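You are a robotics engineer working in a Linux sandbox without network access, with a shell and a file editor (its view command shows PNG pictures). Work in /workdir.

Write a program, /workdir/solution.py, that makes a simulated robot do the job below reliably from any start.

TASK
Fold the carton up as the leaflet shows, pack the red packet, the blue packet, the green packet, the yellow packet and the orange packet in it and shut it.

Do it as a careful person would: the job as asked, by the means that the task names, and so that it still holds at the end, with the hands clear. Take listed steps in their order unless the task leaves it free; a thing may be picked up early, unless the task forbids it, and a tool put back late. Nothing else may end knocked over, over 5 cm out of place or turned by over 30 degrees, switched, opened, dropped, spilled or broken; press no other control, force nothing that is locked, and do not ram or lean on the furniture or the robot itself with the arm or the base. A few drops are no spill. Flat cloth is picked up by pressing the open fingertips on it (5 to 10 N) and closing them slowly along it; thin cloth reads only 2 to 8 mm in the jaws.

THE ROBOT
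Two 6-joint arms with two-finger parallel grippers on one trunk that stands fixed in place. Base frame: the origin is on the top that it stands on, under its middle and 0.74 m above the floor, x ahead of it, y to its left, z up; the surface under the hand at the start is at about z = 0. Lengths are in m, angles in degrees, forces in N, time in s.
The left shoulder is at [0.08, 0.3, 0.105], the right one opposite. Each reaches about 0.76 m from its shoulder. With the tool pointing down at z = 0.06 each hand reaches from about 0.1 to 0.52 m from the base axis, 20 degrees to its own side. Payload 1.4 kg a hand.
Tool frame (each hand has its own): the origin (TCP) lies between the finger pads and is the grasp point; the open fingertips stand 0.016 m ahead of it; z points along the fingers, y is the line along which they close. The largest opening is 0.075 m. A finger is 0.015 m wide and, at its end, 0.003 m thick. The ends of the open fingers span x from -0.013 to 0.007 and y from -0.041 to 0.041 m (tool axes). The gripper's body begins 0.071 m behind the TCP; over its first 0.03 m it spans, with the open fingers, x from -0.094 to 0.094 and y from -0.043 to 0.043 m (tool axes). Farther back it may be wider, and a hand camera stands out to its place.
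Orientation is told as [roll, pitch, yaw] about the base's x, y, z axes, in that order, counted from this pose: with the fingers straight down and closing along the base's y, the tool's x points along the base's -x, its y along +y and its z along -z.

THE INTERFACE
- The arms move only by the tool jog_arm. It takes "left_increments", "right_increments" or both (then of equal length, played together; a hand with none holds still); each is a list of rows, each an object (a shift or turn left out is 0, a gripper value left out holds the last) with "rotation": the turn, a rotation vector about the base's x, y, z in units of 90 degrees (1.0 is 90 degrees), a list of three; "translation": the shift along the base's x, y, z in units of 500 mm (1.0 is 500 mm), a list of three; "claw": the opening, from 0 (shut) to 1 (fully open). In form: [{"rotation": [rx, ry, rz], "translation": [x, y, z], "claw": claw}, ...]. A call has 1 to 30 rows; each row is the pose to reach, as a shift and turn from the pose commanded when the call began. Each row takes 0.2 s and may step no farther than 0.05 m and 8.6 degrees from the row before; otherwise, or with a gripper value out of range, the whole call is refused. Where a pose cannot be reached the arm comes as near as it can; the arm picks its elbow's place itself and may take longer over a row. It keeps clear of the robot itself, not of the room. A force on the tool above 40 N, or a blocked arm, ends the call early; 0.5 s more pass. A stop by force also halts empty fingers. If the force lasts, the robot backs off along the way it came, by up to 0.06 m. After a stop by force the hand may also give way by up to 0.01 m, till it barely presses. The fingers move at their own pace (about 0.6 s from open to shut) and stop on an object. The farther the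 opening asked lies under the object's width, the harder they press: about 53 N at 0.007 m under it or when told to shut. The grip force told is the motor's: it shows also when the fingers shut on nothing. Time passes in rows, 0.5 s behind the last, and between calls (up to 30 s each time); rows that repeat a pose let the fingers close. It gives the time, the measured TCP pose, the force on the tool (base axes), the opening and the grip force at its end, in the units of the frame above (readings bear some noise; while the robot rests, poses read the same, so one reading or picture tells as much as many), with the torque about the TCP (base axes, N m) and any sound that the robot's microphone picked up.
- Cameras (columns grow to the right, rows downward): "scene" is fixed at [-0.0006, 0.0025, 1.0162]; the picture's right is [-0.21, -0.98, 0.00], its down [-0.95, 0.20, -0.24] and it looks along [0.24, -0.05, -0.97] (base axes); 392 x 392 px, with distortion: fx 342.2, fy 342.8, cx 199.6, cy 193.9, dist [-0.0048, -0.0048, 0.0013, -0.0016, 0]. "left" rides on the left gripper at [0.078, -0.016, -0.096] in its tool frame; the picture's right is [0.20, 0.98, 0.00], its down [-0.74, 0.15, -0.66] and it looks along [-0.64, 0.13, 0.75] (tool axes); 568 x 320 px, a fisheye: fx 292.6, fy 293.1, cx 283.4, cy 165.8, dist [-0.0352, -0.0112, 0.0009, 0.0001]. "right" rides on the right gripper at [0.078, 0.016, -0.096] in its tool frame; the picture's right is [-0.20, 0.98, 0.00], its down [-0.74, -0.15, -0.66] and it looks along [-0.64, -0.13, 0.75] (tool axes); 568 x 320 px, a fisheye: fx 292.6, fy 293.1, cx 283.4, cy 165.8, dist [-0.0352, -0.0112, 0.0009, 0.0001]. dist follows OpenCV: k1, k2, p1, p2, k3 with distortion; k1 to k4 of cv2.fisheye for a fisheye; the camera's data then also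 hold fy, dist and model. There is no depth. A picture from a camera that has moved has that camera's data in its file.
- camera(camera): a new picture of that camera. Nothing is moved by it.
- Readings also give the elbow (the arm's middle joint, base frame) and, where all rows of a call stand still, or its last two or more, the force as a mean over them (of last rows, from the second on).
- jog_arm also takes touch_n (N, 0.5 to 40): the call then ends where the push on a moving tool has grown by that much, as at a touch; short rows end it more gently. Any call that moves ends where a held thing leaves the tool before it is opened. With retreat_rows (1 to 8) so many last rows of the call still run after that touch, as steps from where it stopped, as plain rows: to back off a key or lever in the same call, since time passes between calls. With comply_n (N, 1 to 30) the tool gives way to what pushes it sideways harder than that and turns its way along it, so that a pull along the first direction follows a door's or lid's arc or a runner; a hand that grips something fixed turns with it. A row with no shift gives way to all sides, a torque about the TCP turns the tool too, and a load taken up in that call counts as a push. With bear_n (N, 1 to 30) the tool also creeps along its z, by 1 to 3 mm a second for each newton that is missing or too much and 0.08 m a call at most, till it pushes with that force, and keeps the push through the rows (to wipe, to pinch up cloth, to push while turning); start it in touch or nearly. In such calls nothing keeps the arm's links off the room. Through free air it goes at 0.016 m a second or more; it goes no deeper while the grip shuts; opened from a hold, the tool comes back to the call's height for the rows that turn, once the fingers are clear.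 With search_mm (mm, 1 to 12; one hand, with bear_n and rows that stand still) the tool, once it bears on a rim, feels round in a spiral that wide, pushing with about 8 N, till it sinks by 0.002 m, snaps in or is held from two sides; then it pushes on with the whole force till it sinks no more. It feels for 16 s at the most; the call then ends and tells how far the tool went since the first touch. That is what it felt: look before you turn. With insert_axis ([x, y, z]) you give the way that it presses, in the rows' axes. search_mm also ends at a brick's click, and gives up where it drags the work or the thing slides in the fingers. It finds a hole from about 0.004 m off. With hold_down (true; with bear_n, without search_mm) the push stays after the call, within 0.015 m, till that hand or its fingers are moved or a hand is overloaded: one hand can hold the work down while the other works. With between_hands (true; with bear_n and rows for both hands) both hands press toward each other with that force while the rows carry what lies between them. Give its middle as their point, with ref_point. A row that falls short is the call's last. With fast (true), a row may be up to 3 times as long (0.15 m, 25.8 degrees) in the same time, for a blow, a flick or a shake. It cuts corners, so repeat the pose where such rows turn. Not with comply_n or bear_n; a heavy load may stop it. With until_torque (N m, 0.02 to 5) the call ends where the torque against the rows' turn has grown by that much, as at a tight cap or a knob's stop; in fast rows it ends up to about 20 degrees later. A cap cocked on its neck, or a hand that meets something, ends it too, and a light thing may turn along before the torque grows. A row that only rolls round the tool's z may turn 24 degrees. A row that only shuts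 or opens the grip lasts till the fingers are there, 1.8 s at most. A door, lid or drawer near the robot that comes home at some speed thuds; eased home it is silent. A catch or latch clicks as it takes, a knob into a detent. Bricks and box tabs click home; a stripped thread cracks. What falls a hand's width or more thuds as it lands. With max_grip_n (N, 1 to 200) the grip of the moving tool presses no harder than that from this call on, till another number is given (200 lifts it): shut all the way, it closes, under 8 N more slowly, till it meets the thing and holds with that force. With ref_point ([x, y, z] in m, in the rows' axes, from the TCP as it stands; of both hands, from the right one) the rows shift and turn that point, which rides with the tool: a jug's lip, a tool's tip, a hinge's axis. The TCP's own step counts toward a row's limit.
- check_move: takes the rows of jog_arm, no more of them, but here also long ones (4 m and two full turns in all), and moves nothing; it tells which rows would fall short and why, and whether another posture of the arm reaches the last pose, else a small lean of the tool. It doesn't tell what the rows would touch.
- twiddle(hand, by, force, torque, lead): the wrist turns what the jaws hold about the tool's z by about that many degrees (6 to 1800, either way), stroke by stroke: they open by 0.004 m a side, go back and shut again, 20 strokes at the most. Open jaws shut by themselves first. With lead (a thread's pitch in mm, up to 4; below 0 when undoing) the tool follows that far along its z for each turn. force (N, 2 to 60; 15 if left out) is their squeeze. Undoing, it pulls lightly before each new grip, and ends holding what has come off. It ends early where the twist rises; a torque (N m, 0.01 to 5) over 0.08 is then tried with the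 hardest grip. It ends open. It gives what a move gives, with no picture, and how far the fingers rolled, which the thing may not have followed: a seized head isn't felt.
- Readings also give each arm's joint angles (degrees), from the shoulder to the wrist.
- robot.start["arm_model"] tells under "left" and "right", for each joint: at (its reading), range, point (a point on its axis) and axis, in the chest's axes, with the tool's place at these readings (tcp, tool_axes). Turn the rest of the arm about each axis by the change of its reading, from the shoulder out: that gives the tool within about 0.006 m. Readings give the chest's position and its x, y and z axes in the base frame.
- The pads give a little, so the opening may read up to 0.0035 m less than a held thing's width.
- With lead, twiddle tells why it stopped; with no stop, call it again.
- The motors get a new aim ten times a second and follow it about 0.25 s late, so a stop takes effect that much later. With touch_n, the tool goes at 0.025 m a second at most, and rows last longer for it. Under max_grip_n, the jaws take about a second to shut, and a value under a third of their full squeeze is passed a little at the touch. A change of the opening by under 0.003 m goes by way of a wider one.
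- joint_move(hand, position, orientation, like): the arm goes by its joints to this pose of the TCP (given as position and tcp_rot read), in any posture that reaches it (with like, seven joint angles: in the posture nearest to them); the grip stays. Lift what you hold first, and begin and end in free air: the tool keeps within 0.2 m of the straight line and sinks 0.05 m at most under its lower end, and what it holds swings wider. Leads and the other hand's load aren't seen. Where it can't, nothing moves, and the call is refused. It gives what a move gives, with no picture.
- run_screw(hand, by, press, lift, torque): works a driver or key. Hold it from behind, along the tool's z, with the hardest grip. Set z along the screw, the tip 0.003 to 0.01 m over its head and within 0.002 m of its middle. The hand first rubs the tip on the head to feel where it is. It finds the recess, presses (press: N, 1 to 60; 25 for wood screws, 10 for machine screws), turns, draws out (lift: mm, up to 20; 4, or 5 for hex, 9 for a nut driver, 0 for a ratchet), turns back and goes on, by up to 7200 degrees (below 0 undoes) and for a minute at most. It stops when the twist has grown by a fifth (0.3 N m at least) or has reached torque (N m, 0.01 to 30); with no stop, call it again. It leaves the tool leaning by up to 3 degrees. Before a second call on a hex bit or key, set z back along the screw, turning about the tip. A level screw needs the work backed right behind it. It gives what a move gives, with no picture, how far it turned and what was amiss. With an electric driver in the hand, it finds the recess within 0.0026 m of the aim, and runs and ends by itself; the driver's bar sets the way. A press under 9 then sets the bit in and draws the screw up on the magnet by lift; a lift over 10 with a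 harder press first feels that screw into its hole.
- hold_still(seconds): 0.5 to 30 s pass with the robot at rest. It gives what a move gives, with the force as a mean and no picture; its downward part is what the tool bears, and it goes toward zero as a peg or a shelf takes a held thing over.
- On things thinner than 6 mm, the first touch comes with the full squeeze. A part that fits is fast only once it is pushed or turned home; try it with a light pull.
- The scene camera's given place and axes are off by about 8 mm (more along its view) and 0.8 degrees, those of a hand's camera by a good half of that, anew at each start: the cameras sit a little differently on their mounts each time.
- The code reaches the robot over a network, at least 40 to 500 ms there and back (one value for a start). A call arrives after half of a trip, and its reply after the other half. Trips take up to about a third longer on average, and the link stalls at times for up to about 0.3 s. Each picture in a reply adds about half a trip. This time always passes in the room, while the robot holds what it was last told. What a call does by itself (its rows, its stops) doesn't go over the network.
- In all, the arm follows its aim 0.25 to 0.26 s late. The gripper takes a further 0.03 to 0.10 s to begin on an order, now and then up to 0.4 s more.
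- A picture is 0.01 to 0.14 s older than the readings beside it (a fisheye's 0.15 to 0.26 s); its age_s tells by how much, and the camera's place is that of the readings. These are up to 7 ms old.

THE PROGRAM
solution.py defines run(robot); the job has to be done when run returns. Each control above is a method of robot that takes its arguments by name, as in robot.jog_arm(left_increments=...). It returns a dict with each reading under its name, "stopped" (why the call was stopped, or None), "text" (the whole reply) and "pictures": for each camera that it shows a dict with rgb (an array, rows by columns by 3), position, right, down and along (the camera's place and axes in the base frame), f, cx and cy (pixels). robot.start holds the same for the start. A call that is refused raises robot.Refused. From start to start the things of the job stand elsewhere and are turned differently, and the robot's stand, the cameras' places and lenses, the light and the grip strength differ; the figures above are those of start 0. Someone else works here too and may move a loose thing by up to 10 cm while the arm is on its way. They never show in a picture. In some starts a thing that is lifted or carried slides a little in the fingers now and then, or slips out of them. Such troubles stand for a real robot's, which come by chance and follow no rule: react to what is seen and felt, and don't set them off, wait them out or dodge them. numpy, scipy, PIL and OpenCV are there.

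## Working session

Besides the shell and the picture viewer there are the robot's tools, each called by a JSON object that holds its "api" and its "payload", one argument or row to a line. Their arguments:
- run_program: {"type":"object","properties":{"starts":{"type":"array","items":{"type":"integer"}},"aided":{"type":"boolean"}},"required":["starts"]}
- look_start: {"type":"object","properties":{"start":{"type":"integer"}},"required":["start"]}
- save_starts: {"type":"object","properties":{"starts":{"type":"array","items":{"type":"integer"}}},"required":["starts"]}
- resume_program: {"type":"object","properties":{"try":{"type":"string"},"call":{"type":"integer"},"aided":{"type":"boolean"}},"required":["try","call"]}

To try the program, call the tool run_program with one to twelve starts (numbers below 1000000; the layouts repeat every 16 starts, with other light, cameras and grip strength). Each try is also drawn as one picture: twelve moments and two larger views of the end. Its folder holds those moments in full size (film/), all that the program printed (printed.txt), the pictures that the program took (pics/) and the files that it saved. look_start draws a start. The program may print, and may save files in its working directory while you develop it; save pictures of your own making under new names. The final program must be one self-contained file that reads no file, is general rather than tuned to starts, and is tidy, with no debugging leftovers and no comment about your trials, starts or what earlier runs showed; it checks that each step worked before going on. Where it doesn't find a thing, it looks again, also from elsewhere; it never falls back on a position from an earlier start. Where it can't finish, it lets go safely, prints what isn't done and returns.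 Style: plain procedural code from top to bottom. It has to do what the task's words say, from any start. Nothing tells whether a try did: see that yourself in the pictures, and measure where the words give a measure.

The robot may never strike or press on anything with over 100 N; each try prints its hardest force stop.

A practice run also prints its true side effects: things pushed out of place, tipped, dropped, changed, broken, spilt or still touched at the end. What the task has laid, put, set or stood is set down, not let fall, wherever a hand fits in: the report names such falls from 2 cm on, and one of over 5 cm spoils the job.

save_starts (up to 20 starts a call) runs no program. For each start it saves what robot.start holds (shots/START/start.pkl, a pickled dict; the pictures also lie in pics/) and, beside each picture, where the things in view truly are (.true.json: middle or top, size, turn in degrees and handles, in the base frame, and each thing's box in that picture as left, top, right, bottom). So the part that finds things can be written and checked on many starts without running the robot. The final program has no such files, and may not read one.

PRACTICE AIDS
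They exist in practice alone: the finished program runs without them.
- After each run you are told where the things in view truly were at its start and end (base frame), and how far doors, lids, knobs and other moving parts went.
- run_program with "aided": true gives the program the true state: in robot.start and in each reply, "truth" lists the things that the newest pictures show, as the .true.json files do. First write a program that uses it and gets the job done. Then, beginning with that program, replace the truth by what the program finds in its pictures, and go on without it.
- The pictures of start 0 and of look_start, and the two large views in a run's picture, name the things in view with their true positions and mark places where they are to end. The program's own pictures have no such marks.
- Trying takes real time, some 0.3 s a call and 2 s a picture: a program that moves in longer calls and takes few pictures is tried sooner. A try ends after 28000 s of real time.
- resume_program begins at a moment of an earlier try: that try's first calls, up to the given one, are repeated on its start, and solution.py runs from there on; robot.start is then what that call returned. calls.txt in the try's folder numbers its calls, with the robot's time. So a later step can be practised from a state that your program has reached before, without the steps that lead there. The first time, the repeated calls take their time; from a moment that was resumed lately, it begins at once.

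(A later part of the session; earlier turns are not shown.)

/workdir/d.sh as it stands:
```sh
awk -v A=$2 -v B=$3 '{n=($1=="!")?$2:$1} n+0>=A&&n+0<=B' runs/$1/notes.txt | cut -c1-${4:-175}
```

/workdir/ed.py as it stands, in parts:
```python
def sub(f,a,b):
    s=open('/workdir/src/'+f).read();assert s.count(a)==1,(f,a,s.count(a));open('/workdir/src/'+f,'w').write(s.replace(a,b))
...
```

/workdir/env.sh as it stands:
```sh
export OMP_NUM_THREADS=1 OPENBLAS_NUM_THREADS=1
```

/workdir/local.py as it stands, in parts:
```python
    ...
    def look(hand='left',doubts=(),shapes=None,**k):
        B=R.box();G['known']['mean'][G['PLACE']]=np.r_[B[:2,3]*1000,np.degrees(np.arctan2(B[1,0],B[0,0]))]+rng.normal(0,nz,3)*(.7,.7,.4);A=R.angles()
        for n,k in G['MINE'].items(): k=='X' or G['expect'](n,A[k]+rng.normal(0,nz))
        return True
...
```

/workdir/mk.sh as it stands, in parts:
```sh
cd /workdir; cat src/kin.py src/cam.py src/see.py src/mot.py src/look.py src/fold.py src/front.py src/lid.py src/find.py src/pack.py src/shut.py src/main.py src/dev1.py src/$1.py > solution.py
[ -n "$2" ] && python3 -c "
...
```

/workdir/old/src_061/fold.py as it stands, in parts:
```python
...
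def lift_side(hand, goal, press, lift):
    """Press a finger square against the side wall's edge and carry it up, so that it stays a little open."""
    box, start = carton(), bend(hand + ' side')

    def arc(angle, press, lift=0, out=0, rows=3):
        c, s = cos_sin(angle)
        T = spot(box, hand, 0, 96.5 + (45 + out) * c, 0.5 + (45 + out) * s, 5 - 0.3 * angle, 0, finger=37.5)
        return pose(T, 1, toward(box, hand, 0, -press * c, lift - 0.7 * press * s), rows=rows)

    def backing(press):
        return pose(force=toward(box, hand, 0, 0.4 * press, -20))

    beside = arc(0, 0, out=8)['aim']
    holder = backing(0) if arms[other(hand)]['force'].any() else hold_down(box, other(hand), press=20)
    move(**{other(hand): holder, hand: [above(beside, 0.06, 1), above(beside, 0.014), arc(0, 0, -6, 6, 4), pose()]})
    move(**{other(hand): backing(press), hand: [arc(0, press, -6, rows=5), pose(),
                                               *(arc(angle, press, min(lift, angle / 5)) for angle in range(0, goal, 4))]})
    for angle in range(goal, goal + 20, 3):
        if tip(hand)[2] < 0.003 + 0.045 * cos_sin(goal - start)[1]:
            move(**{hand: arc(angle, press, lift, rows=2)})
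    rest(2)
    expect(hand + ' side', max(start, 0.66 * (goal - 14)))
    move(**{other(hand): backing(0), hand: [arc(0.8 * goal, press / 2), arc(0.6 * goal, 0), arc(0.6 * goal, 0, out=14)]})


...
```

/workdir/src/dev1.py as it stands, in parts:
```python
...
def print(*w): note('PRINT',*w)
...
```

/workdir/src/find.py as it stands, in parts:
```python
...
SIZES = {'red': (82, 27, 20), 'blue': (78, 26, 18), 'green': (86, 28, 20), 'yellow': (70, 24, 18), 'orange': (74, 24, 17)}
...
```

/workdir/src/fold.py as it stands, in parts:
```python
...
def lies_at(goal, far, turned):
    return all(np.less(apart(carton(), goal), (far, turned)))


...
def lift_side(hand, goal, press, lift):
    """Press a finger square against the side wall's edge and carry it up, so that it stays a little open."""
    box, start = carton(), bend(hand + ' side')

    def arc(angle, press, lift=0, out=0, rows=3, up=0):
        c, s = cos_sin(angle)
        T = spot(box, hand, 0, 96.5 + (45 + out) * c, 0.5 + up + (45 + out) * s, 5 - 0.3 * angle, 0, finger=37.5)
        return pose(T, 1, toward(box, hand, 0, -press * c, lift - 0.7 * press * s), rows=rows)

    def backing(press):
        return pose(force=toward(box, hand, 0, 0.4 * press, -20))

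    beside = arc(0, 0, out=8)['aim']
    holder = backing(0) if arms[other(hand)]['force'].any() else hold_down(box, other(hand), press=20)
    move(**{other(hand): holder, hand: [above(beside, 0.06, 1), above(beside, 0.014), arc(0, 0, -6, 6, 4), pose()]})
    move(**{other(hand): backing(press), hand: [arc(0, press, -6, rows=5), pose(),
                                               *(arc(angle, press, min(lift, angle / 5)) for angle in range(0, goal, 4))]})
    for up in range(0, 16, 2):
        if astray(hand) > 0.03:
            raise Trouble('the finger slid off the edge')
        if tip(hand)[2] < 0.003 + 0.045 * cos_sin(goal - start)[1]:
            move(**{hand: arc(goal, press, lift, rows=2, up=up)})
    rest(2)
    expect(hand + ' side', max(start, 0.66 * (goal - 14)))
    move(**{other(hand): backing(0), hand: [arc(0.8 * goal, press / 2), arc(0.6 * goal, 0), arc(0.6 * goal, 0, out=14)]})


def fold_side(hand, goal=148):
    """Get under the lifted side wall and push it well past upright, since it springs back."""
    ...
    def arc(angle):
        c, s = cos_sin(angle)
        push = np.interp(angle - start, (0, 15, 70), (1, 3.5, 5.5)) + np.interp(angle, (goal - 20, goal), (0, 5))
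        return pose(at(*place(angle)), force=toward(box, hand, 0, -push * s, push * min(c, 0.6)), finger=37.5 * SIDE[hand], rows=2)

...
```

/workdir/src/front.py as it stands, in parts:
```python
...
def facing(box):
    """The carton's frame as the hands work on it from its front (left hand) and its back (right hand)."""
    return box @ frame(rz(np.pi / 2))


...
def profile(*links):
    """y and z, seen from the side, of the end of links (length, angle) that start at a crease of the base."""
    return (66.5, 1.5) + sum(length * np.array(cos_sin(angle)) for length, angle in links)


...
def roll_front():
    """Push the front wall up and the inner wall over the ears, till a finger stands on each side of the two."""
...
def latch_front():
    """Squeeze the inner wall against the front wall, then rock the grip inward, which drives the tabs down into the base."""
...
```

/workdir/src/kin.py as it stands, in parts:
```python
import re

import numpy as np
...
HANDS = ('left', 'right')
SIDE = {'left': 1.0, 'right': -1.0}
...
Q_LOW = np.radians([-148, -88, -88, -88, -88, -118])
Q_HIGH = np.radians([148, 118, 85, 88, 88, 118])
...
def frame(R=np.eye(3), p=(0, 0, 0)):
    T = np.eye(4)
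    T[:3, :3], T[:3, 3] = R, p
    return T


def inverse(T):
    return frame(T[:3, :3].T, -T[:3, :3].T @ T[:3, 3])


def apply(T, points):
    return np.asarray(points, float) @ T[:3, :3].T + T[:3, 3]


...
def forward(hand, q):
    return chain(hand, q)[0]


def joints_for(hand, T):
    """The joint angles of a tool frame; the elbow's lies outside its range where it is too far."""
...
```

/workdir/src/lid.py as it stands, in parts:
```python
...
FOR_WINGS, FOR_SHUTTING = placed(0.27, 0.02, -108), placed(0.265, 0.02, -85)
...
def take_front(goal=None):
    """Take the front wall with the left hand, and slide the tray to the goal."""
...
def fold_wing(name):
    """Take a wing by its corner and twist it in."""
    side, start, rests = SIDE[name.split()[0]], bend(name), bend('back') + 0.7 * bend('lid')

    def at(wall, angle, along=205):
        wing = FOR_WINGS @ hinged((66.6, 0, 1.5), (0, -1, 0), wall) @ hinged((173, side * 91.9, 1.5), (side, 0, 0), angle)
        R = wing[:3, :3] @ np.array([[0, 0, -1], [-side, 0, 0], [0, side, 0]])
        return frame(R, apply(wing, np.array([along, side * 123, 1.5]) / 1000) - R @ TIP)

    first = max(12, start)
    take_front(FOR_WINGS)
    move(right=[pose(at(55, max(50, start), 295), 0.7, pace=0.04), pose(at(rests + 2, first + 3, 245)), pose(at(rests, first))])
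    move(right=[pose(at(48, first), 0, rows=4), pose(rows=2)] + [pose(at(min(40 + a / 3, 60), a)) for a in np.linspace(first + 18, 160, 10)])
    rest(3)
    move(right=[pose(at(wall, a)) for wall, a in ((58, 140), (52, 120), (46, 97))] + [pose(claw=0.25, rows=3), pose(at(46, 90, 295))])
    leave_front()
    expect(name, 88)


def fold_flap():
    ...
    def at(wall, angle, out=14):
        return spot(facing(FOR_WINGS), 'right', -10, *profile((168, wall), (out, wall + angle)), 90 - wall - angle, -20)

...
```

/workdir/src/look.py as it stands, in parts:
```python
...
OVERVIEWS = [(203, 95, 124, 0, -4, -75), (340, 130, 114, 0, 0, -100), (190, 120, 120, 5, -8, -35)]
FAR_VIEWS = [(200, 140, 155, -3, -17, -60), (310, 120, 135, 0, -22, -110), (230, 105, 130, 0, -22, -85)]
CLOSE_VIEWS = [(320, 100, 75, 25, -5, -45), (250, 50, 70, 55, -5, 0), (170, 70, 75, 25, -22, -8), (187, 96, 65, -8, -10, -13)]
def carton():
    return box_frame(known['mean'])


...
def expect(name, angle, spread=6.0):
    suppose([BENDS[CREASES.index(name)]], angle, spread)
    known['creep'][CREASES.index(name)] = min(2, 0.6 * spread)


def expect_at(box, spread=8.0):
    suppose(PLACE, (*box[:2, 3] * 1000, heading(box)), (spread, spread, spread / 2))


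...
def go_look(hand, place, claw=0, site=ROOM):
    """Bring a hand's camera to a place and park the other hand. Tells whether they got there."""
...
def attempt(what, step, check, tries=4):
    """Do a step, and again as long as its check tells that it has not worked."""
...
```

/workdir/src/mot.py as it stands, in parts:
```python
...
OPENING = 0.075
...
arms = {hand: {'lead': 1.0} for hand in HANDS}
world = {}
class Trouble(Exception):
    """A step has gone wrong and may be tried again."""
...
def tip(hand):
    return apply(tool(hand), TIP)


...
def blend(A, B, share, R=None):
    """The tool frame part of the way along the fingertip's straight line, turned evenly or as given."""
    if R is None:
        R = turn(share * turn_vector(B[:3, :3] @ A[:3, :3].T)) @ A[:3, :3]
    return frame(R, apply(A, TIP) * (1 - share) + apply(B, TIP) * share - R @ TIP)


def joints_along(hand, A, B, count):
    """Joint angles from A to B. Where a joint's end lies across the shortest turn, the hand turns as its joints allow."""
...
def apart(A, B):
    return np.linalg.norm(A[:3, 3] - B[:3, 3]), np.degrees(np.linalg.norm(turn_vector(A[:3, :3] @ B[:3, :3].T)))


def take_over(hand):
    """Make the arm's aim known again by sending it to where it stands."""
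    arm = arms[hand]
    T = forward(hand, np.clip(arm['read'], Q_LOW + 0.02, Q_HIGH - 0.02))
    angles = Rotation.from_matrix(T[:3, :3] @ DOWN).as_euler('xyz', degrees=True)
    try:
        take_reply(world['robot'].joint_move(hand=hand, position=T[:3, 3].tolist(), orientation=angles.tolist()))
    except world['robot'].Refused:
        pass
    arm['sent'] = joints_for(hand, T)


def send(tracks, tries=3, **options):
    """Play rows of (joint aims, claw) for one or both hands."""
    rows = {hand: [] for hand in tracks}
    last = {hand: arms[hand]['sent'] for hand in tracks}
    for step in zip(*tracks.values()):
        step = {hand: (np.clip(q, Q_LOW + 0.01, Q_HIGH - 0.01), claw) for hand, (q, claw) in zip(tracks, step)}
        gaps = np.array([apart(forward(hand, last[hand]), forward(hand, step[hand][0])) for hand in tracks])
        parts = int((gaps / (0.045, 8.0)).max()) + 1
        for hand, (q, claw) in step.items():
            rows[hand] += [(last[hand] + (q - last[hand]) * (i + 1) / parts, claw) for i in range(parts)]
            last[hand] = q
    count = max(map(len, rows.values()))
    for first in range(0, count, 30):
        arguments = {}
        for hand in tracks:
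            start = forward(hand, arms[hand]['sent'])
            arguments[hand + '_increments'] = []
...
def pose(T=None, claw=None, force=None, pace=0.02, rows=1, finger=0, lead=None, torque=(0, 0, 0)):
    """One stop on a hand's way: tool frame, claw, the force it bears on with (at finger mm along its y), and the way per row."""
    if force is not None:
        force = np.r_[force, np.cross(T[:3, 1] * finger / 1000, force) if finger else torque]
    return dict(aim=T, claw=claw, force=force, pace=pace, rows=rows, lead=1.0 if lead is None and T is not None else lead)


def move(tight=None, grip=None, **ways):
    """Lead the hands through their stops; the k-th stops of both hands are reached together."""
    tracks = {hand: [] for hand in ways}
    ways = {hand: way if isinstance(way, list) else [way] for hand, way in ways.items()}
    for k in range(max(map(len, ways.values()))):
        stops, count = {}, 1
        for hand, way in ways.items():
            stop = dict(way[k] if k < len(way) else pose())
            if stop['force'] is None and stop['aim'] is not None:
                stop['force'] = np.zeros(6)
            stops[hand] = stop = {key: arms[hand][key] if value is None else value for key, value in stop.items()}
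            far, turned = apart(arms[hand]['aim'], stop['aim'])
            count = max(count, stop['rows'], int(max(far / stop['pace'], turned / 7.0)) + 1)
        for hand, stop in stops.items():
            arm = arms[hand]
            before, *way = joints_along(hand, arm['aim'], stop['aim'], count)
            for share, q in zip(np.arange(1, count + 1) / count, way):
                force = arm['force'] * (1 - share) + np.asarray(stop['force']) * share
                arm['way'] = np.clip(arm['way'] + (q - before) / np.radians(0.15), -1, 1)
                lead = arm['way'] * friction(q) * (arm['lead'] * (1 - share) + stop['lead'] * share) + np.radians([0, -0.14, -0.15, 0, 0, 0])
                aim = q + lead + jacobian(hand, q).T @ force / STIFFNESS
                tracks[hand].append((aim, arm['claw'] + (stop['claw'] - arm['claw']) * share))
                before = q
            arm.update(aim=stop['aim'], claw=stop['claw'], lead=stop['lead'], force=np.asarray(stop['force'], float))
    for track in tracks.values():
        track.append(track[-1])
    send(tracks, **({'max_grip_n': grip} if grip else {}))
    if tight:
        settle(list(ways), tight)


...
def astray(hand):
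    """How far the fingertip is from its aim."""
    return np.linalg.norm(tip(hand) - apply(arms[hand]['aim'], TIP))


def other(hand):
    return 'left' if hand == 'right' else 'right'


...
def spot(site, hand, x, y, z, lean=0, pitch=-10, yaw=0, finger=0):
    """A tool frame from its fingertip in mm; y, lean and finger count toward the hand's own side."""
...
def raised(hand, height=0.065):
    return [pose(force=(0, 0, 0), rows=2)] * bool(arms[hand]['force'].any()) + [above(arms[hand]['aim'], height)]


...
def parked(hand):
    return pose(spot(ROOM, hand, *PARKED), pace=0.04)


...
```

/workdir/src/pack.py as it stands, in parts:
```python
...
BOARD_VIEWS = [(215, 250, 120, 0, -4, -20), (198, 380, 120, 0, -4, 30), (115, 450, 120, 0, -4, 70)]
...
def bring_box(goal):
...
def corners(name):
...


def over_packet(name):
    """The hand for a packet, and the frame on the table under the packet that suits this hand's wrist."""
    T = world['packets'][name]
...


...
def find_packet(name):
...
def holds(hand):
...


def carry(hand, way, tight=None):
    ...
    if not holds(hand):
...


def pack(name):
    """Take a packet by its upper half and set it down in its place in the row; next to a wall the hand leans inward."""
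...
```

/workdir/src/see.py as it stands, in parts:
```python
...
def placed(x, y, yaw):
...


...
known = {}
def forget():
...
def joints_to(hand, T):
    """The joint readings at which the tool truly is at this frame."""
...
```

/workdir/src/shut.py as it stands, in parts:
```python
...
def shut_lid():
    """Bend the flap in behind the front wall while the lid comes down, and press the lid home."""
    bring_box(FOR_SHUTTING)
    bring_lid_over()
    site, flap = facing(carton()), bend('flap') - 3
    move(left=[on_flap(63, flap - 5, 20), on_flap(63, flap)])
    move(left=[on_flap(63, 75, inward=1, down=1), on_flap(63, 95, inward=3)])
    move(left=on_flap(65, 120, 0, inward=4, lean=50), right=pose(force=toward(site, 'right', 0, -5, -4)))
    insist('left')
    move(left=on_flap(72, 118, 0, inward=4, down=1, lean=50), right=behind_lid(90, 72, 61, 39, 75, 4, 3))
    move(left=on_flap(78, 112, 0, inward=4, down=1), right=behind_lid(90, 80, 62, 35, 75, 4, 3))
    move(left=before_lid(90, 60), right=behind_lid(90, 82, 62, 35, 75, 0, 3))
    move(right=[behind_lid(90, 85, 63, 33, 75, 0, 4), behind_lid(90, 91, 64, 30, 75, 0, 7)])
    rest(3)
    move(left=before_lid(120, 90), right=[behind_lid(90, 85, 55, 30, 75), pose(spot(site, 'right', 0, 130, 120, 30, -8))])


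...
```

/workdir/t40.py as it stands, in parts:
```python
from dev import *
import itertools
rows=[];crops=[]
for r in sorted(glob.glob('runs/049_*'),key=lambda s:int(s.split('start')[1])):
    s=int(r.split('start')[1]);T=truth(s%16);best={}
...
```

```bash
cd /workdir && sh d.sh 062_start22 263 303 170; sed -n 1,200p old/src_061/pack.py | sed -n '/^ROW/,/^$/p;/^def pack(/,/^def is_p/p'
```

```text
263 SEES no yellow
265 SEES yellow 0.74 17 266,-309,10,0,0,12,0 err 0,-6,-8,0
267 SEES yellow 0.80 25 268,-309,13,0,0,13,0 err 2,-6,-5,1
268 pack | r 71,-306,13 e-1,-2,0 f0,-1,2 w46/0
269 pack yel=267,-308,18,11,0 | r 71,-306,11 e-1,-1,-2 f1,-1,2 w23/21
270 carry yel=269,-307,78,11,1 | r 74,-305,72 e1,0,0 f1,-1,-3 w23/21
271 carry yel=199,-43,76,-3,2 | r 2,-42,73 e0,0,1 f-3,-5,-1 w23/21
273 LOOK r 0.63 192,-9,0 err -3,-5,0 1s
275 carry yel=196,-41,40,-2,2 | r 1,-39,37 e1,0,0 f1,1,-2 w23/21
276 carry gre=193,-67,17,-3,90 yel=191,-38,13,-2,1 | r -4,-36,9 e-5,3,0 f-1,1,2 w23/22
277 pack gre=193,-73,17,-2,90 yel=191,-38,12,-2,0 | r -4,-36,9 e-4,3,0 f0,1,1 w28/0
278 pack yel=191,-36,12,-1,0 | r -1,-36,76 e-2,3,2 f0,0,-2 w28/0
280 SEES yellow 0.80 25 190,-40,10,0,0,178,0 err -1,-4,-2,-1
282 SEES no orange
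284 SEES no orange
286 SEES no orange
288 SEES orange 0.72 8 342,-366,12,0,0,13,-1 err -1,-8,-6,1
290 SEES orange 0.85 28 345,-364,6,0,0,13,0 err 2,-6,-12,1
294 pack ora=343,-359,17,12,0 | r 147,-359,7 e-3,1,2 f2,-1,13 w46/0
295 pack ora=344,-364,17,11,0 | r 148,-359,7 e-2,1,2 f1,0,6 w23/21
296 carry ora=348,-363,80,11,1 | r 152,-358,71 e2,1,0 f0,-1,-3 w23/21
297 carry ora=193,-4,76,-1,0 | r -4,-3,71 e-4,2,0 f-2,-4,-3 w23/21
299 LOOK r 0.61 193,-9,0 err -2,-5,0 1s
301 carry ora=196,-7,41,-1,1 | r 1,-6,36 e0,0,-1 f-2,-3,-1 w23/21
302 carry yel=191,-43,12,-2,0 ora=196,-9,12,-1,2 | r 1,-8,6 e0,-2,-2 f-1,1,3 w23/22
303 pack box=195,-5,2,0,0 B=23 red=193,73,13,0,0 blu=195,30,12,-1,0 yel=191,-51,12,-2,0 ora=196,-10,12,-1,0 | r 2,-5,6 e1,0,-2 f0,2,4 w29/0
ROW = {'red': 68, 'blue': 35, 'green': 1, 'yellow': -32, 'orange': -63}

def pack(name):
    """Take a packet by its upper half, lower it clear of the one before and slide it up to its place in the row."""
    find_packet(name)
    hand, site = over_packet(name)
    foot, top = np.percentile(corners(name)[:, 2], (20, 80))
    grasp = frame(p=(0, 0, (top - foot - 10 - 75) / 1000)) @ inverse(site) @ spot(site, hand, 0, 0, 75, 0, 0)
    at = lambda site, y, z: site @ frame(p=np.array([0, y, z]) / 1000) @ grasp
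    move(tight=0.002, **{hand: [pose(at(site, 0, foot + 30), 0.7), pose(at(site, 0, foot), pace=0.01)]})
    move(grip=25, **{hand: [pose(claw=0), pose(rows=3)]})
    width, limit = arms[hand]['width'], 80 - SIZES[name][1] / 2
    floor = lambda: carton() @ placed(0.002, 0, 0)
    entry, slot = np.clip((ROW[name] - 7, ROW[name]), -limit, limit)
    carry(hand, pose(at(site, 0, 58), pace=0.012))
    carry(hand, [pose(at(floor(), 140 * SIDE[hand], 58)), pose(at(floor(), entry, 58))])
    look([hand, other(hand)])
    carry(hand, pose(at(floor(), entry, 30), pace=0.01), 0.001)
    carry(hand, [pose(at(floor(), entry, 4), pace=0.006), pose(at(floor(), slot, 3), rows=3), pose(at(floor(), slot, -1), rows=2)])
    move(grip=200, **{hand: [pose(claw=(width + 0.006) / OPENING), pose(rows=3)]})
    move(**{hand: [pose(at(floor(), slot, 22), pace=0.006), pose(at(floor(), slot, 65))]})
    world['packets'][name] = floor() @ placed(0, slot / 1000, 0)


def is_packed(name):
```

```bash
cd /workdir && for r in runs/061_* runs/062_*; do echo -n "${r#runs/}: "; grep -E "lift_side|blocked|slid off|fold_side" $r/notes.txt | awk '/blocked/{printf "BLK ";next} /slid/{printf "SLID ";next} /fold_side/{if(!f)printf "|| ";f=1;next} {f=0; if(match($0,/[LR]S=-?[0-9]+/))printf "%s ",substr($0,RSTART+3,RLENGTH-3); else printf ". "}'; echo; done; grep -n -B1 -A1 "blocked" runs/062_start20/calls.txt | head -12 | cut -c1-400; sed -n '38,40p' runs/062_start20/calls.txt | cut -c1-600
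```

```text
061_start1: . 11 14 16 17 20 23 25 28 13 . 54 58 61 62 66 68 70 71 40 || . 9 11 14 17 18 22 23 25 11 . 43 47 49 52 54 57 58 61 33 || 
061_start10: . 13 17 19 22 26 27 30 32 15 . 60 65 75 82 88 90 91 92 52 || . 10 12 14 16 19 21 26 27 12 . 50 53 55 58 60 62 65 67 37 || 
061_start12: . 12 . 13 0 . . . . || . 12 15 16 18 21 24 27 30 14 . 64 34 || . 12 13 18 19 23 25 27 30 14 . 55 56 59 62 64 67 69 72 40 || BLK BLK 
061_start2: . 10 11 13 . 15 18 2 . . 32 34 37 39 41 45 47 48 25 || . 10 13 17 19 22 25 27 29 14 . 54 56 59 62 65 71 77 83 46 || 
061_start3: . 14 16 18 21 24 27 30 33 15 . 59 61 65 67 70 72 75 . 42 || . 10 12 16 17 19 22 25 26 12 . 50 52 56 58 61 64 65 67 37 || 
061_start7: . 11 12 14 15 17 20 4 . . 36 38 41 46 48 49 52 53 28 || . 14 18 20 24 25 27 29 32 11 . 51 52 56 59 61 65 . 68 37 || 
061_start8: . 10 12 14 15 16 20 22 25 11 . 48 50 53 56 58 59 63 64 35 || . 10 13 14 18 20 22 24 29 13 . 52 55 58 60 62 64 67 69 38 || 
061_start9: . 15 19 24 27 28 31 36 15 . 70 74 83 89 91 93 . 94 54 || . 10 12 14 16 17 20 22 23 10 . 44 46 51 55 57 60 61 62 34 || 
062_start16: . 11 13 15 16 BLK 4 BLK . 22 24 28 31 33 16 . 66 71 38 || . 12 14 18 20 24 28 13 . 52 55 59 61 33 || 
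062_start20: . 9 12 16 BLK 2 BLK . 15 17 22 BLK 7 BLK . 25 30 34 BLK 41 BLK || . 12 14 17 22 26 11 . 47 49 51 57 60 32 || 
062_start21: . 10 12 15 19 BLK 5 BLK . 20 22 23 BLK 11 BLK . 52 55 59 32 || . 11 14 16 19 22 26 12 . 49 51 58 . 31 || 
062_start22: . 9 12 16 20 24 29 14 . 52 58 61 65 35 || 84 12 16 18 21 24 28 13 . 54 . 58 60 65 35 || 
062_start27: . 10 11 14 16 19 22 27 12 . 51 52 58 . 31 || . 12 14 16 BLK 5 BLK . 21 25 26 BLK 11 BLK . 54 55 60 32 || 
062_start29: . 9 11 BLK 0 BLK . 9 12 14 BLK 1 BLK . 11 13 BLK 2 BLK . 13 16 20 BLK 5 BLK . 21 24 28 BLK 10 BLK . 50 52 58 31 || . 11 13 18 21 23 27 12 . 52 55 57 61 33 || 
062_start30: . 9 12 16 21 24 26 12 . 49 52 54 59 62 34 || . 11 13 16 22 25 31 14 . 56 60 . 63 71 39 || 
062_start31: . 9 11 15 17 20 24 8 . 42 46 49 50 58 32 || . 13 15 19 21 5 SLID . 22 25 29 33 16 . 72 74 78 43 || 
38 85.5 s jog_arm
39 87.2 s jog_arm
40 88.0 s joint_move
```

```bash
cd /workdir && sh d.sh 062_start30 140 200 175; sh d.sh 062_start31 48 66 170
```

```text
   ! 140 jog_arm heard: click, click
140 latch_front box=224,-6,2,269,0 F=91 I=100 LS=89 RS=89 T=81 | l -60,57,18 e1,-3,-4 f-5,-4,14 w13/36
141 latch_front box=223,1,3,269,2 F=89 I=98 | l -53,62,80 e1,0,0 f1,0,-1 w75/0
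144 LOOK l 0.71 234,0,-91 err 11,-1,0 1s
145 take_front box=223,4,2,270,1 F=90 I=100 L=3 T=80 | l -59,55,19 e-1,-2,-3 f1,0,4 w9/37
146 raise_back box=245,12,26,-88,21 I=101 L=0 T=79 | l -63,54,19 e-4,-6,-3 f-1,-4,-1 w9/38 | r 258,-10,134 e1,1,0 f-1,0,2 w75/0
147 raise_back box=245,12,26,-87,21 | r 202,-13,109 e0,1,1 f1,0,2 w75/0
148 raise_back box=252,3,3,-88,1 L=12 P=1 T=80 | l -58,53,19 e2,0,-3 f-4,-3,0 w9/37 | r 181,-16,116 e6,1,-5 f0,1,1 w75/0
149 raise_back box=251,5,2,-88,0 L=9 | r 36,-19,159 e4,-3,-4 f4,-2,-3 w50/0
150 rest
151 raise_back L=1 | r 231,-17,162 e1,0,2 f-1,0,-2 w60/0
152 leave_front F=89 I=100 | l -55,57,77 e2,3,2 f-2,0,-2 w34/0
155 LOOK l 0.71 263,4,-88 err 12,-1,0 B=43 2s
156 take_front box=257,21,2,253,0 B=41 F=90 I=101 | l -63,58,20 e2,-1,-2 f0,-1,0 w9/37
157 fold_wing box=257,22,2,253,0 | r 160,-112,99 e0,0,-1 f2,-1,2 w53/0
159 fold_wing box=255,23,3,252,1 L=2 P=-20 RW=156 | r 124,-49,127 e-1,-2,0 f-2,-1,1 w2/58
160 rest box=256,23,3,252,1
161 fold_wing box=255,22,3,252,0 P=-8 RW=90 T=79 | r 200,-79,188 e0,-2,1 f0,1,-2 w19/0
162 leave_front box=255,22,2,252,0 I=100 | l -63,62,77 e3,2,2 f1,0,-2 w34/0
165 LOOK l 0.72 269,20,-108 err 14,-2,0 P=0(+8) RW=91 2s
166 take_front box=258,24,2,252,0 I=101 L=0 T=80 | l -63,56,21 e0,-2,-1 f1,-2,0 w9/38
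167 fold_wing | r 168,135,95 e0,0,-1 f1,0,1 w53/0
169 fold_wing box=259,24,2,252,0 LW=157 L=3 P=-19 | r 126,73,128 e-1,-2,1 f-1,0,4 w2/58
170 rest LW=158
171 fold_wing box=259,23,2,253,0 LW=91 P=-8 | r 206,102,189 e2,2,1 f-1,-3,-3 w18/0
172 leave_front F=89 I=99 | l -62,61,78 e0,4,3 f0,0,-2 w34/0
175 LOOK l 0.74 271,21,-107 err 12,-2,0 P=0(+8) LW=87(-3) 4s
176 take_front box=260,25,2,253,0 B=42 F=90 I=100 L=0 | l -61,56,21 e0,-1,-1 f-1,1,0 w9/36
177 fold_flap | r 203,-4,122 e-1,-2,0 f3,3,3 w60/0
177 fold_flap | r 203,-4,122 e-15,-2,43 f3,3,3 w60/0
178 let_go F=89 I=99 | l -59,60,89 e1,4,4 f0,0,-1 w24/0
180 let_go | r 204,-4,122 e0,0,0 f0,-1,0 w60/0
183 LOOK l 0.73 271,23,-107 err 11,-2,0 B=43 P=-1(+7) 4s
184 take_front box=264,27,3,253,1 F=90 I=100 | l -60,53,21 e-3,0,-1 f-1,-2,0 w9/39
185 fold_flap box=263,26,3,253,1 | r 208,-7,121 e1,-2,-1 f3,2,3 w60/0
185 fold_flap | r 208,-7,121 e-13,-2,41 f3,2,3 w60/0
186 let_go box=263,27,2,253,0 F=89 I=99 | l -62,61,89 e-2,6,4 f-1,0,-2 w24/0
188 let_go | r 208,-6,121 e0,0,0 f2,1,-1 w60/0
191 LOOK l 0.72 274,24,-107 err 11,-3,0 B=43 P=-1(+7) 4s
192 take_front box=262,26,2,253,0 F=90 I=100 T=81 | l -60,55,22 e-2,-1,0 f-1,-1,1 w9/38
193 fold_flap | r 208,-4,118 e-1,0,0 f3,2,1 w60/0
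193 fold_flap | r 208,-4,118 e-12,0,40 f3,2,1 w60/0
194 let_go F=89 I=99 T=80 | l -61,60,91 e0,5,6 f-1,0,-2 w24/0
195 let_go box=298,-3,2,244,0 L=-1 P=24 | r 195,-15,120 e0,1,1 f-1,1,3 w75/0
198 LOOK l 0.72 309,-6,-116 err 11,-3,0 B=40 P=14(-10) 33s
199 take_front box=260,24,2,252,0 F=90 I=100 T=81 | l -62,56,20 e1,0,-2 f2,5,3 w9/38
200 fold_flap | r 208,1,119 e1,0,2 f1,3,2 w60/0
200 fold_flap | r 208,1,119 e-10,0,41 f1,3,2 w60/0
48 lift_side LS=49 | l -3,83,27 e-2,-10,-1 f-1,9,0 w75/0
49 lift_side LS=50 | l -3,83,27 e-2,-10,-2 f-2,7,-1 w75/0
50 lift_side LS=58 | l -3,78,31 e-2,-15,0 f-1,6,-2 w75/0
51 rest LS=60
52 lift_side LS=32 | l -1,112,24 e0,0,0 f2,-3,0 w75/0 | r -6,-42,0 e-4,-6,-5 f0,1,19 w0/44
53 fold_side | l -2,108,28 e-1,2,-1 f-1,3,-1 w75/0
54 fold_side LS=96 | l 0,64,64 e2,-3,2 f-1,6,-2 w75/0
55 fold_side box=186,-32,1,2,0 LB=-20 LF=-20 LS=144 | l 1,38,48 e2,2,2 f0,10,15 w75/0
56 rest box=186,-32,2,2,0 LB=-38 LF=-38 LS=149
57 fold_side LB=-16 LF=-16 LS=86 | l -1,58,89 e0,-1,1 f-1,-1,-3 w75/0 | r 2,-34,70 e4,2,5 f0,0,-1 w0/46
60 LOOK l 0.71 187,-34,1 err 1,-2,-1 LS=87(+1) LF=-18(-1) LB=-17(-1) 5s
61 lift_side | l 0,43,-1 e0,8,-6 f1,-2,17 w0/45 | r -4,-117,4 e-3,-5,0 f1,-1,12 w75/0
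62 lift_side RS=13 | l 0,38,3 e-1,4,-2 f0,10,21 w0/45 | r -1,-96,12 e-1,6,-3 f-3,-20,-1 w75/0
63 lift_side RS=15 | r -1,-96,13 e0,6,-4 f-4,-19,-1 w75/0
64 lift_side box=187,-32,2,2,0 RS=19 | r -2,-95,16 e0,7,-4 f-1,-16,-3 w75/0
65 lift_side RS=21 | r -2,-95,18 e0,7,-4 f-3,-15,-2 w75/0
66 lift_side RS=5 | r 34,-14,48 e35,88,25 f2,1,-1 w75/0
```

```bash
cd /workdir && . ./env.sh && cat > t50.py <<'E'
"""joint margins of each step over the calibrations of all runs"""
import pickle,glob,sys,numpy as np,collections
G={}
for f in 'kin cam see mot look fold front lid find pack shut main'.split(): exec(open(f'src/{f}.py').read(),G)
globals().update({k:v for k,v in G.items() if not k.startswith('__')})
M=collections.defaultdict(list);cur=[None]
def along(hand,A,B,count):
    try: way=joints_along(hand,A,B,count)
    except Trouble: way=np.array([joints_to(hand,blend(A,B,s)) for s in np.linspace(0,1,count+1)])
    m=np.degrees(np.minimum(way-Q_LOW,Q_HIGH-way));f=sys._getframe(2)
    j=m.min(0).argmin();k=(cur[0],f.f_code.co_name,f.f_lineno,hand);v=(m.min(),j,np.degrees(way[m[:,j].argmin(),j]))
    R[k]=min(R.get(k,v),v)
    return way
def send(tracks,**k):
    for h in tracks: arms[h]['sent']=tracks[h][-1][0];arms[h]['read']=joints_to(h,arms[h]['aim']);arms[h]['width']=.025
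G.update(joints_along=along,send=send,rest=lambda s:0,look=lambda *a,**k:True,inspect=lambda *a,**k:True)
runs=sorted(glob.glob('runs/06*/states.pkl'))
for r in runs:
    S=pickle.load(open(r,'rb'));k,w,c=pickle.loads(S[max(S)]);forget();known['mean'][:44]=k['mean'][:44];R={}
    world.update(clicks=0,latched=False,packets={});world['free side']=w.get('free side',w.get('place',np.eye(4))[1,3])
    for h in HANDS: arms[h].update(aim=parked(h)['aim'],way=np.zeros(6),force=np.zeros(6),claw=1);arms[h]['read']=arms[h]['sent']=joints_to(h,arms[h]['aim'])
    def do(name,f,*a): cur[0]=name;f(*a);go_look('left',FAR_VIEWS[0] if carton()[1,0]<-.7 else OVERVIEWS[0])
    expect_at(placed(.178,np.clip(world['free side'],-.035,.035),0))
    for h in HANDS:
        for p in OVERVIEWS+CLOSE_VIEWS+BOARD_VIEWS: do(str(p),go_look,h,p)
    for h in HANDS: do('side',lambda:(lift_side(h,24,19,2.5),lift_side(h,42,12,3),fold_side(h)))
    for h in HANDS:
        for e in(' back ear',' front ear'): expect(h+e,-16);do(h+e,fold_ear,h,h+e)
    do('swing',swing_box);do('crease',crease_top);do('roll',lambda:(roll_front(),latch_front()));do('back',raise_back);expect('back',43)
    for n in('right wing','left wing'): do(n,fold_wing,n)
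    do('flap',fold_flap);do('turn',turn_box,placed(.195,0,0));do('shut',shut_lid)
    for k,v in R.items(): M[k].append(v)
for k,v in M.items():
    v.sort()
    if v[0][0]<float(sys.argv[1]): print(k,'joint',v[0][1],'at %.0f'%v[0][2],'margins',' '.join('%.1f'%x[0] for x in v[:3]),'median %.1f'%v[len(v)//2][0])
E
python3 t50.py 7
```

```text
('(340, 130, 114, 0, 0, -100)', 'go_look', 84, 'left') joint 3 at 83 margins 5.4 6.4 6.8 median 9.5
('(340, 130, 114, 0, 0, -100)', 'go_look', 84, 'right') joint 3 at 83 margins 5.3 7.2 8.0 median 8.6
('(198, 380, 120, 0, -4, 30)', 'go_look', 84, 'left') joint 3 at 82 margins 6.1 6.5 7.0 median 9.0
('(115, 450, 120, 0, -4, 70)', 'go_look', 84, 'left') joint 3 at 88 margins 0.2 1.2 1.4 median 3.2
('left back ear', 'fold_ear', 130, 'left') joint 5 at 115 margins 3.0 5.4 9.0 median 13.2
('left back ear', 'fold_ear', 132, 'left') joint 5 at 115 margins 3.0 5.4 9.0 median 13.2
('right back ear', 'fold_ear', 130, 'right') joint 5 at -115 margins 2.6 5.3 5.3 median 7.6
('right back ear', 'fold_ear', 132, 'right') joint 5 at -115 margins 2.6 5.3 5.3 median 7.6
('back', 'raise_back', 38, 'right') joint 3 at 82 margins 5.8 7.9 8.0 median 8.9
('back', 'raise_back', 39, 'right') joint 3 at 82 margins 6.3 8.3 8.3 median 9.4
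('back', 'raise_back', 44, 'right') joint 3 at 81 margins 6.6 8.4 8.5 median 9.8
('back', 'go_look', 84, 'right') joint 3 at 83 margins 5.1 7.1 7.2 median 8.3
('flap', 'fold_flap', 79, 'right') joint 3 at 90 margins -1.9 -0.3 -0.2 median 0.9
('flap', 'fold_flap', 81, 'right') joint 3 at 90 margins -1.9 -0.3 -0.2 median 0.9
('turn', 'turn_box', 13, 'left') joint 3 at 82 margins 5.5 6.3 7.1 median 10.2
('shut', 'bring_lid_over', 38, 'right') joint 3 at 83 margins 5.2 7.3 7.6 median 8.6
('shut', 'bring_lid_over', 40, 'right') joint 3 at 83 margins 5.2 7.3 7.6 median 8.6
```

```bash
cd /workdir && . ./env.sh && cat > t51.py <<'E'
import numpy as np
for f in 'kin cam see mot look fold front lid find pack shut main'.split(): exec(open(f'src/{f}.py').read())
np.set_printoptions(precision=0,suppress=True,linewidth=200)
for goal,x in (((.27,.02,-108),-10),((.27,.02,-108),10),((.29,.02,-108),0),((.27,.02,-100),0),((.27,0,-108),0),((.27,.02,-92),0),((.27,.02,-116),0)):
    out=[]
    for wall,angle in [(43-25*k,108*k) for k in np.linspace(0,1,6)]+[(22,75),(31,55)]:
        site=facing(placed(*goal));T=spot(site,'right',x,*profile((168,wall),(14,wall+angle)),90-wall-angle,-20)
        q=np.degrees(joints_for('right',T));out.append('%3d/%2d/%3d'%(np.degrees(np.arcsin(T[:3,2]@site[:3,0])),q[3],q[4]))
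    print(goal,x,*out)
E
python3 t51.py; for s in 16 21 31; do grep -E "fold_flap" runs/062_start$s/notes.txt | cut -c1-150; done
```

```text
(0.27, 0.02, -108) -10  20/50/ 28  20/56/  6  20/63/ -9  20/71/-19  20/79/-25  48/87/-45  20/71/-21  20/68/-16
(0.27, 0.02, -108) 10  20/47/ 32  20/54/ 10  20/61/ -7  20/69/-18  20/77/-25  48/84/-48  20/68/-20  20/66/-14
(0.29, 0.02, -108) 0  20/44/ 31  20/52/ 10  20/59/ -6  20/67/-18  20/76/-26  48/82/-49  20/67/-20  20/64/-14
(0.27, 0.02, -100) 0  19/46/ 40  20/52/ 18  20/57/ -1  20/64/-16  20/72/-27  21/79/-35  19/63/-19  20/62/-10
(0.27, 0, -108) 0  20/55/ 38  20/58/ 14  20/63/ -5  20/70/-18  20/77/-26  48/84/-48  20/69/-20  20/67/-14
(0.27, 0.02, -92) 0  20/46/ 44  20/50/ 24  20/54/  4  20/59/-13  20/65/-27  20/73/-37  20/57/-17  20/58/ -6
(0.27, 0.02, -116) 0  20/52/  5  20/60/ -9  20/68/-16  20/76/-20  48/90/-41  48/93/-39  19/75/-20  20/73/-18
185 fold_flap box=273,21,2,252,0 | r 204,-15,125 e1,-2,2 f3,2,3 w60/0
186 fold_flap box=272,23,2,251,0 P=108 | r 220,-13,58 e-2,-6,-7 f-1,3,2 w2/53
188 fold_flap box=273,19,7,253,3 L=-1 P=61 | r 218,-17,160 e0,0,1 f-2,-2,-2 w53/0
195 fold_flap | r 202,-11,125 e1,-3,0 f2,2,3 w60/0
196 fold_flap box=263,23,2,251,0 P=109 | r 215,-5,55 e-4,-6,-10 f0,2,1 w2/53
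198 fold_flap box=264,19,4,253,1 P=62 | r 214,-7,163 e0,1,1 f-2,-1,-4 w52/0
184 fold_flap | r 208,-15,123 e0,-1,0 f2,2,1 w60/0
185 fold_flap box=270,25,2,252,0 P=109 | r 221,-13,58 e-2,-5,-7 f0,3,2 w2/59
187 fold_flap box=271,21,5,254,2 P=62 | r 220,-17,161 e0,2,2 f-2,0,-2 w53/0
```

```bash
cd /workdir && for r in runs/061_* runs/062_*; do awk '/SEES [rbgyo]/{split($NF,e,",");z=e[3]} / pack /{if(z!=""){printf "%s ",z;z=""}}' $r/notes.txt; echo -n "| "; done; echo; grep -h "^[0-9]* pack" runs/062_start2[017]/notes.txt | awk 'NR%4==2' | cut -c1-110
```

```text
-5 -3 -7 -2 -4 | -7 -3 -6 -11 -9 | -5 -1 -6 -3 -3 | -5 -1 -3 -2 -5 | -3 -1 -4 -1 -10 | -5 -2 -5 -10 -12 | -5 -2 -4 -2 -13 | -3 6 1 -4 -3 | -5 -2 -6 0 -4 | -3 -2 -7 -4 -11 | 2 0 -4 -1 -3 | -3 1 -3 -5 -12 | -5 -2 -6 -6 -5 | -5 -4 -6 1 -5 | | -5 -1 -5 -9 -10 | 
224 pack red=268,290,19,107,0 | l 75,302,16 e-1,0,0 f0,1,4 w26/21
240 pack blu=338,248,18,107,0 | l 147,258,14 e-2,0,-2 f1,0,3 w25/21
259 pack gre=374,321,19,106,0 | l 187,326,11 e-1,0,-2 f0,1,4 w27/22
278 pack yel=381,-293,18,-84,1 | r 183,-278,13 e0,-1,-2 f0,0,4 w23/21
308 pack ora=306,-344,18,-83,0 | r 109,-330,9 e-2,1,3 f-1,0,7 w23/23
217 pack red=399,293,19,-25,0 | l 214,303,24 e2,-1,2 f0,0,0 w26/25
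234 pack blu=322,269,18,-25,0 | l 137,281,16 e-2,2,-2 f0,0,4 w25/25
251 pack | l 169,202,13 e-1,0,-2 f1,-1,6 w27/25
274 pack yel=240,-436,18,122,0 | r 72,-423,15 e-2,0,-2 f0,0,4 w23/25
299 pack ora=285,-357,18,124,0 | r 114,-342,12 e-2,0,-2 f1,2,4 w23/25
211 pack red=276,244,19,123,0 | l 69,249,14 e-1,0,-1 f0,1,4 w26/23
228 pack blu=355,224,18,123,0 | l 148,231,14 e-1,1,-2 f1,1,4 w25/22
249 pack gre=369,304,19,123,0 | l 161,313,13 e-1,-1,0 f0,1,5 w27/22
272 pack yel=347,-399,18,-164,0 | r 148,-382,11 e-2,1,-1 f-1,-1,4 w23/23
297 pack ora=287,-333,18,-164,0 | r 87,-320,11 e-1,0,-1 f-1,0,2 w23/21
```

```bash
cd /workdir && . ./env.sh && cp -r src old/src_062 && python3 - <<'E'
from ed import *
import re
# side wall: back to the arc
sub('fold.py','def arc(angle, press, lift=0, out=0, rows=3, up=0):','def arc(angle, press, lift=0, out=0, rows=3):')
sub('fold.py','0.5 + up + (45','0.5 + (45')
sub('fold.py','for up in range(0, 16, 2):','for angle in range(goal, goal + 20, 3):')
sub('fold.py','arc(goal, press, lift, rows=2, up=up)','arc(angle, press, lift, rows=2)')
sub('fold.py','if astray(hand) > 0.03:\n            raise Trouble(\'the finger slid','if astray(hand) > 0.045:\n            raise Trouble(\'the finger slid')
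# flap
sub('lid.py',"facing(FOR_WINGS), 'right', -10","facing(FOR_LID), 'right', 0")
sub('lid.py',"    take_front(FOR_WINGS)\n    move(right=[pose(at(wall, min","    take_front(FOR_LID)\n    move(right=[pose(at(wall, min")
for f in ('lid.py','shut.py'):
    s=open('src/'+f).read().replace('FOR_SHUTTING','FOR_LID');open('src/'+f,'w').write(s)
# rows and planning
sub('mot.py','''def send(tracks''','''def rows_needed(hand, start, end):
    """Into how many rows the way between two sets of joint angles has to be cut."""
    for parts in itertools.count(1):
        marks = [forward(hand, q) for q in np.linspace(start, end, parts + 1)]
        if np.less([apart(A, B) for A, B in zip(marks, marks[1:])], (0.045, 8.0)).all():
            return parts


def send(tracks''')
sub('mot.py','''        gaps = np.array([apart(forward(hand, last[hand]), forward(hand, step[hand][0])) for hand in tracks])
        parts = int((gaps / (0.045, 8.0)).max()) + 1
''','''        parts = max(rows_needed(hand, last[hand], q) for hand, (q, _) in step.items())
''')
sub('kin.py','import re\n','import itertools\nimport re\n')
sub('mot.py','''    tracks = {hand: [] for hand in ways}
    ways =''','''    tracks, planned = {hand: [] for hand in ways}, {hand: dict(arms[hand]) for hand in ways}
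    ways =''')
sub('mot.py',"{key: arms[hand][key] if","{key: planned[hand][key] if")
sub('mot.py',"apart(arms[hand]['aim'], stop['aim'])","apart(planned[hand]['aim'], stop['aim'])")
sub('mot.py',"            arm = arms[hand]\n            before,","            arm = planned[hand]\n            before,")
sub('mot.py','''    for track in tracks.values():
        track.append(track[-1])
''','''    for hand, track in tracks.items():
        track.append(track[-1])
        arms[hand].update(planned[hand])
''')
s=open('src/pack.py').read()
s=re.sub(r'# Where the packets lie.*?\nROW = .*?\n',"""# Where each packet is set down, with room for the fingers, and where it is then pushed to; in mm along the box's y.
ROW = {'red': (59, 59), 'blue': (13, 32), 'green': (-15, 5), 'yellow': (-40, -21), 'orange': (-62, -62)}
""",s)
s=s[:s.index('def pack(name)')]+'''def feel_top(hand, at, guess):
    """The height in mm at which the shut fingers come to bear on the packet."""
    move(**{hand: [pose(at(guess + 35), 0, rows=3), pose(at(guess + 7), pace=0.01)]})
    for z in np.arange(guess + 1, 2, -6):
        before = tip(hand)[2]
        move(**{hand: pose(at(z))})
        if before - tip(hand)[2] < 0.003:
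            return tip(hand)[2] * 1000
    raise Trouble('it is not under the fingers')


def put_in(name):
    """Take a packet from above and set it down on the floor of the box."""
    hand, site = over_packet(name)
    upright = frame(p=(0, 0, -0.075)) @ inverse(site) @ spot(site, hand, 0, 0, 75, 0, 0)
    outside = lambda z: site @ frame(p=(0, 0, z / 1000)) @ upright
    inside = lambda z, y=ROW[name][0]: carton() @ frame(p=(0.005, y / 1000, z / 1000)) @ upright
    low = feel_top(hand, outside, corners(name)[:, 2].max() * 1000) - 10
    move(tight=0.002, **{hand: [pose(outside(low + 28)), pose(claw=0.6, rows=3), pose(), pose(outside(low), pace=0.01)]})
    move(grip=25, **{hand: [pose(claw=0), pose(rows=5)]})
    underhang = sum(SIZES[name][1:]) - arms[hand]['width'] * 1000 - 12
    try:
        carry(hand, pose(outside(72), pace=0.012))
        carry(hand, [pose(inside(72, np.clip((inverse(carton()) @ site)[1, 3] * 1000, -140, 140))), pose(inside(72))])
        if not look([hand, other(hand)]):
            raise Trouble('the box is not under the hand')
        carry(hand, [pose(inside(72)), pose(inside(underhang + 28), pace=0.01)], 0.002)
        carry(hand, [pose(inside(underhang + 1), pace=0.006), pose()])
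    except Trouble:
        if holds(hand):
            move(**{hand: [*raised(hand, 0.072), pose(outside(72)), pose(outside(low), pace=0.01)]})
        raise
    move(grip=200, **{hand: [pose(claw=(arms[hand]['width'] + 0.009) / OPENING), pose(rows=3)]})
    move(**{hand: [pose(inside(32), pace=0.006), pose(inside(75))]})
    world['packets'][name] = carton() @ placed(0, ROW[name][0] / 1000, 0)
    world['set down'] = name


def corners_in_box(name):
    return apply(inverse(carton()), corners(name)) * 1000


def is_in(name):
    """Look, and tell whether the packet lies in its place, clear of where the lid, its flap and its wings will come."""
    find_packet(name)
    points = corners_in_box(name)
    return (np.abs(points - (5, 0, 0)) < (62, 88, 40)).all() and np.abs(points[:, 1] - ROW[name][0]).max() < 30


def push_up(name):
    """Push a packet along the floor of the box against the one before it, to make room for the next."""
    hand, _ = over_packet(name)
    at = lambda y, z: spot(carton(), hand, 5, SIDE[hand] * y, z, -SIDE[hand] * 16, 0)
    start, end = corners_in_box(name)[:, 1].min() - 10, ROW[name][1] - SIZES[name][1] / 2 - 3
    move(**{hand: [pose(at(start, 60), 0, rows=4), pose(at(start, 11), pace=0.01), pose(at(end, 11), pace=0.004), pose()]})
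    move(**{hand: [pose(at(end - 10, 14), rows=2), pose(at(end - 10, 70))]})
    world['packets'][name] = carton() @ placed(0, ROW[name][1] / 1000, 0)


def is_pushed_up(name):
    find_packet(name)
    return corners_in_box(name)[:, 1].min() > ROW[name][1] - SIZES[name][1] / 2 - 9


def pack_packet(name):
    def step():
        if not lies_at(goal, 0.025, 8):
            bring_box(goal)
            find_packet(name)
        put_in(name)

    goal = placed(0.195, np.clip(world['free side'], -0.02, 0.02), 0)
    bring_box(goal)
    find_packet(name)
    attempt(f'packing the {name} packet', step, lambda: is_in(name) and world.get('set down') == name, 8)
    if ROW[name][1] > ROW[name][0]:
        attempt(f'pushing up the {name} packet', lambda: push_up(name), lambda: is_pushed_up(name))
'''
open('src/pack.py','w').write(s)
E
python3 t50.py 5 | cut -c1-150; for lay in 0 4 11 13; do (MUTE='tip:base' timeout 500 python3 local.py "world['free side']=0.01;[pack_packet(n) for n in SIZES]" "dict(lay=$lay,box=(0.265,0.02,-85),fold=dict(LS=89,RS=89,LF=90,RF=90,LB=88,RB=88,F=89,T=80,I=99,B=27,L=1,P=60,LW=88,RW=88),mu=.9,noise=.3,seed=$lay)" 'xx' > /tmp/l$lay.txt 2>&1 &) ; done; sleep 110; for l in 0 4 11 13; do tail -n 2 /tmp/l$l.txt | cut -c1-200; grep -h "PRINT\|NEAR\|PEAK" /tmp/l$l.txt | head -5; done; awk '/yellow/{f=1} f' /tmp/l4.txt | cut -c1-150 | head -40
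```

```text
('(115, 450, 120, 0, -4, 70)', 'go_look', 84, 'left') joint 3 at 88 margins 0.2 1.2 1.4 median 3.2
('left back ear', 'fold_ear', 130, 'left') joint 5 at 115 margins 3.0 5.4 9.0 median 13.2
('left back ear', 'fold_ear', 132, 'left') joint 5 at 115 margins 3.0 5.4 9.0 median 13.2
('right back ear', 'fold_ear', 130, 'right') joint 5 at -115 margins 2.6 5.3 5.3 median 7.6
('right back ear', 'fold_ear', 132, 'right') joint 5 at -115 margins 2.6 5.3 5.3 median 7.6
    orange [  4. -63.  12.]
187 s in 51 s
   ! 2 jog_arm PEAK 39 N
TROUBLE pushing up the green packet did not work
167 s in 44 s
   ! 3 jog_arm PEAK 40 N
   ! 54 jog_arm PEAK 85 N
   ! 54 jog_arm NEAR -52 l_j518 r_j417
   ! 55 jog_arm PEAK 46 N
   ! 55 jog_arm NEAR -52 l_j518 r_j417
    orange [  2. -59.  11.]
189 s in 50 s
   ! 3 jog_arm PEAK 47 N
    orange [  6. -62.  12.]
198 s in 53 s
```

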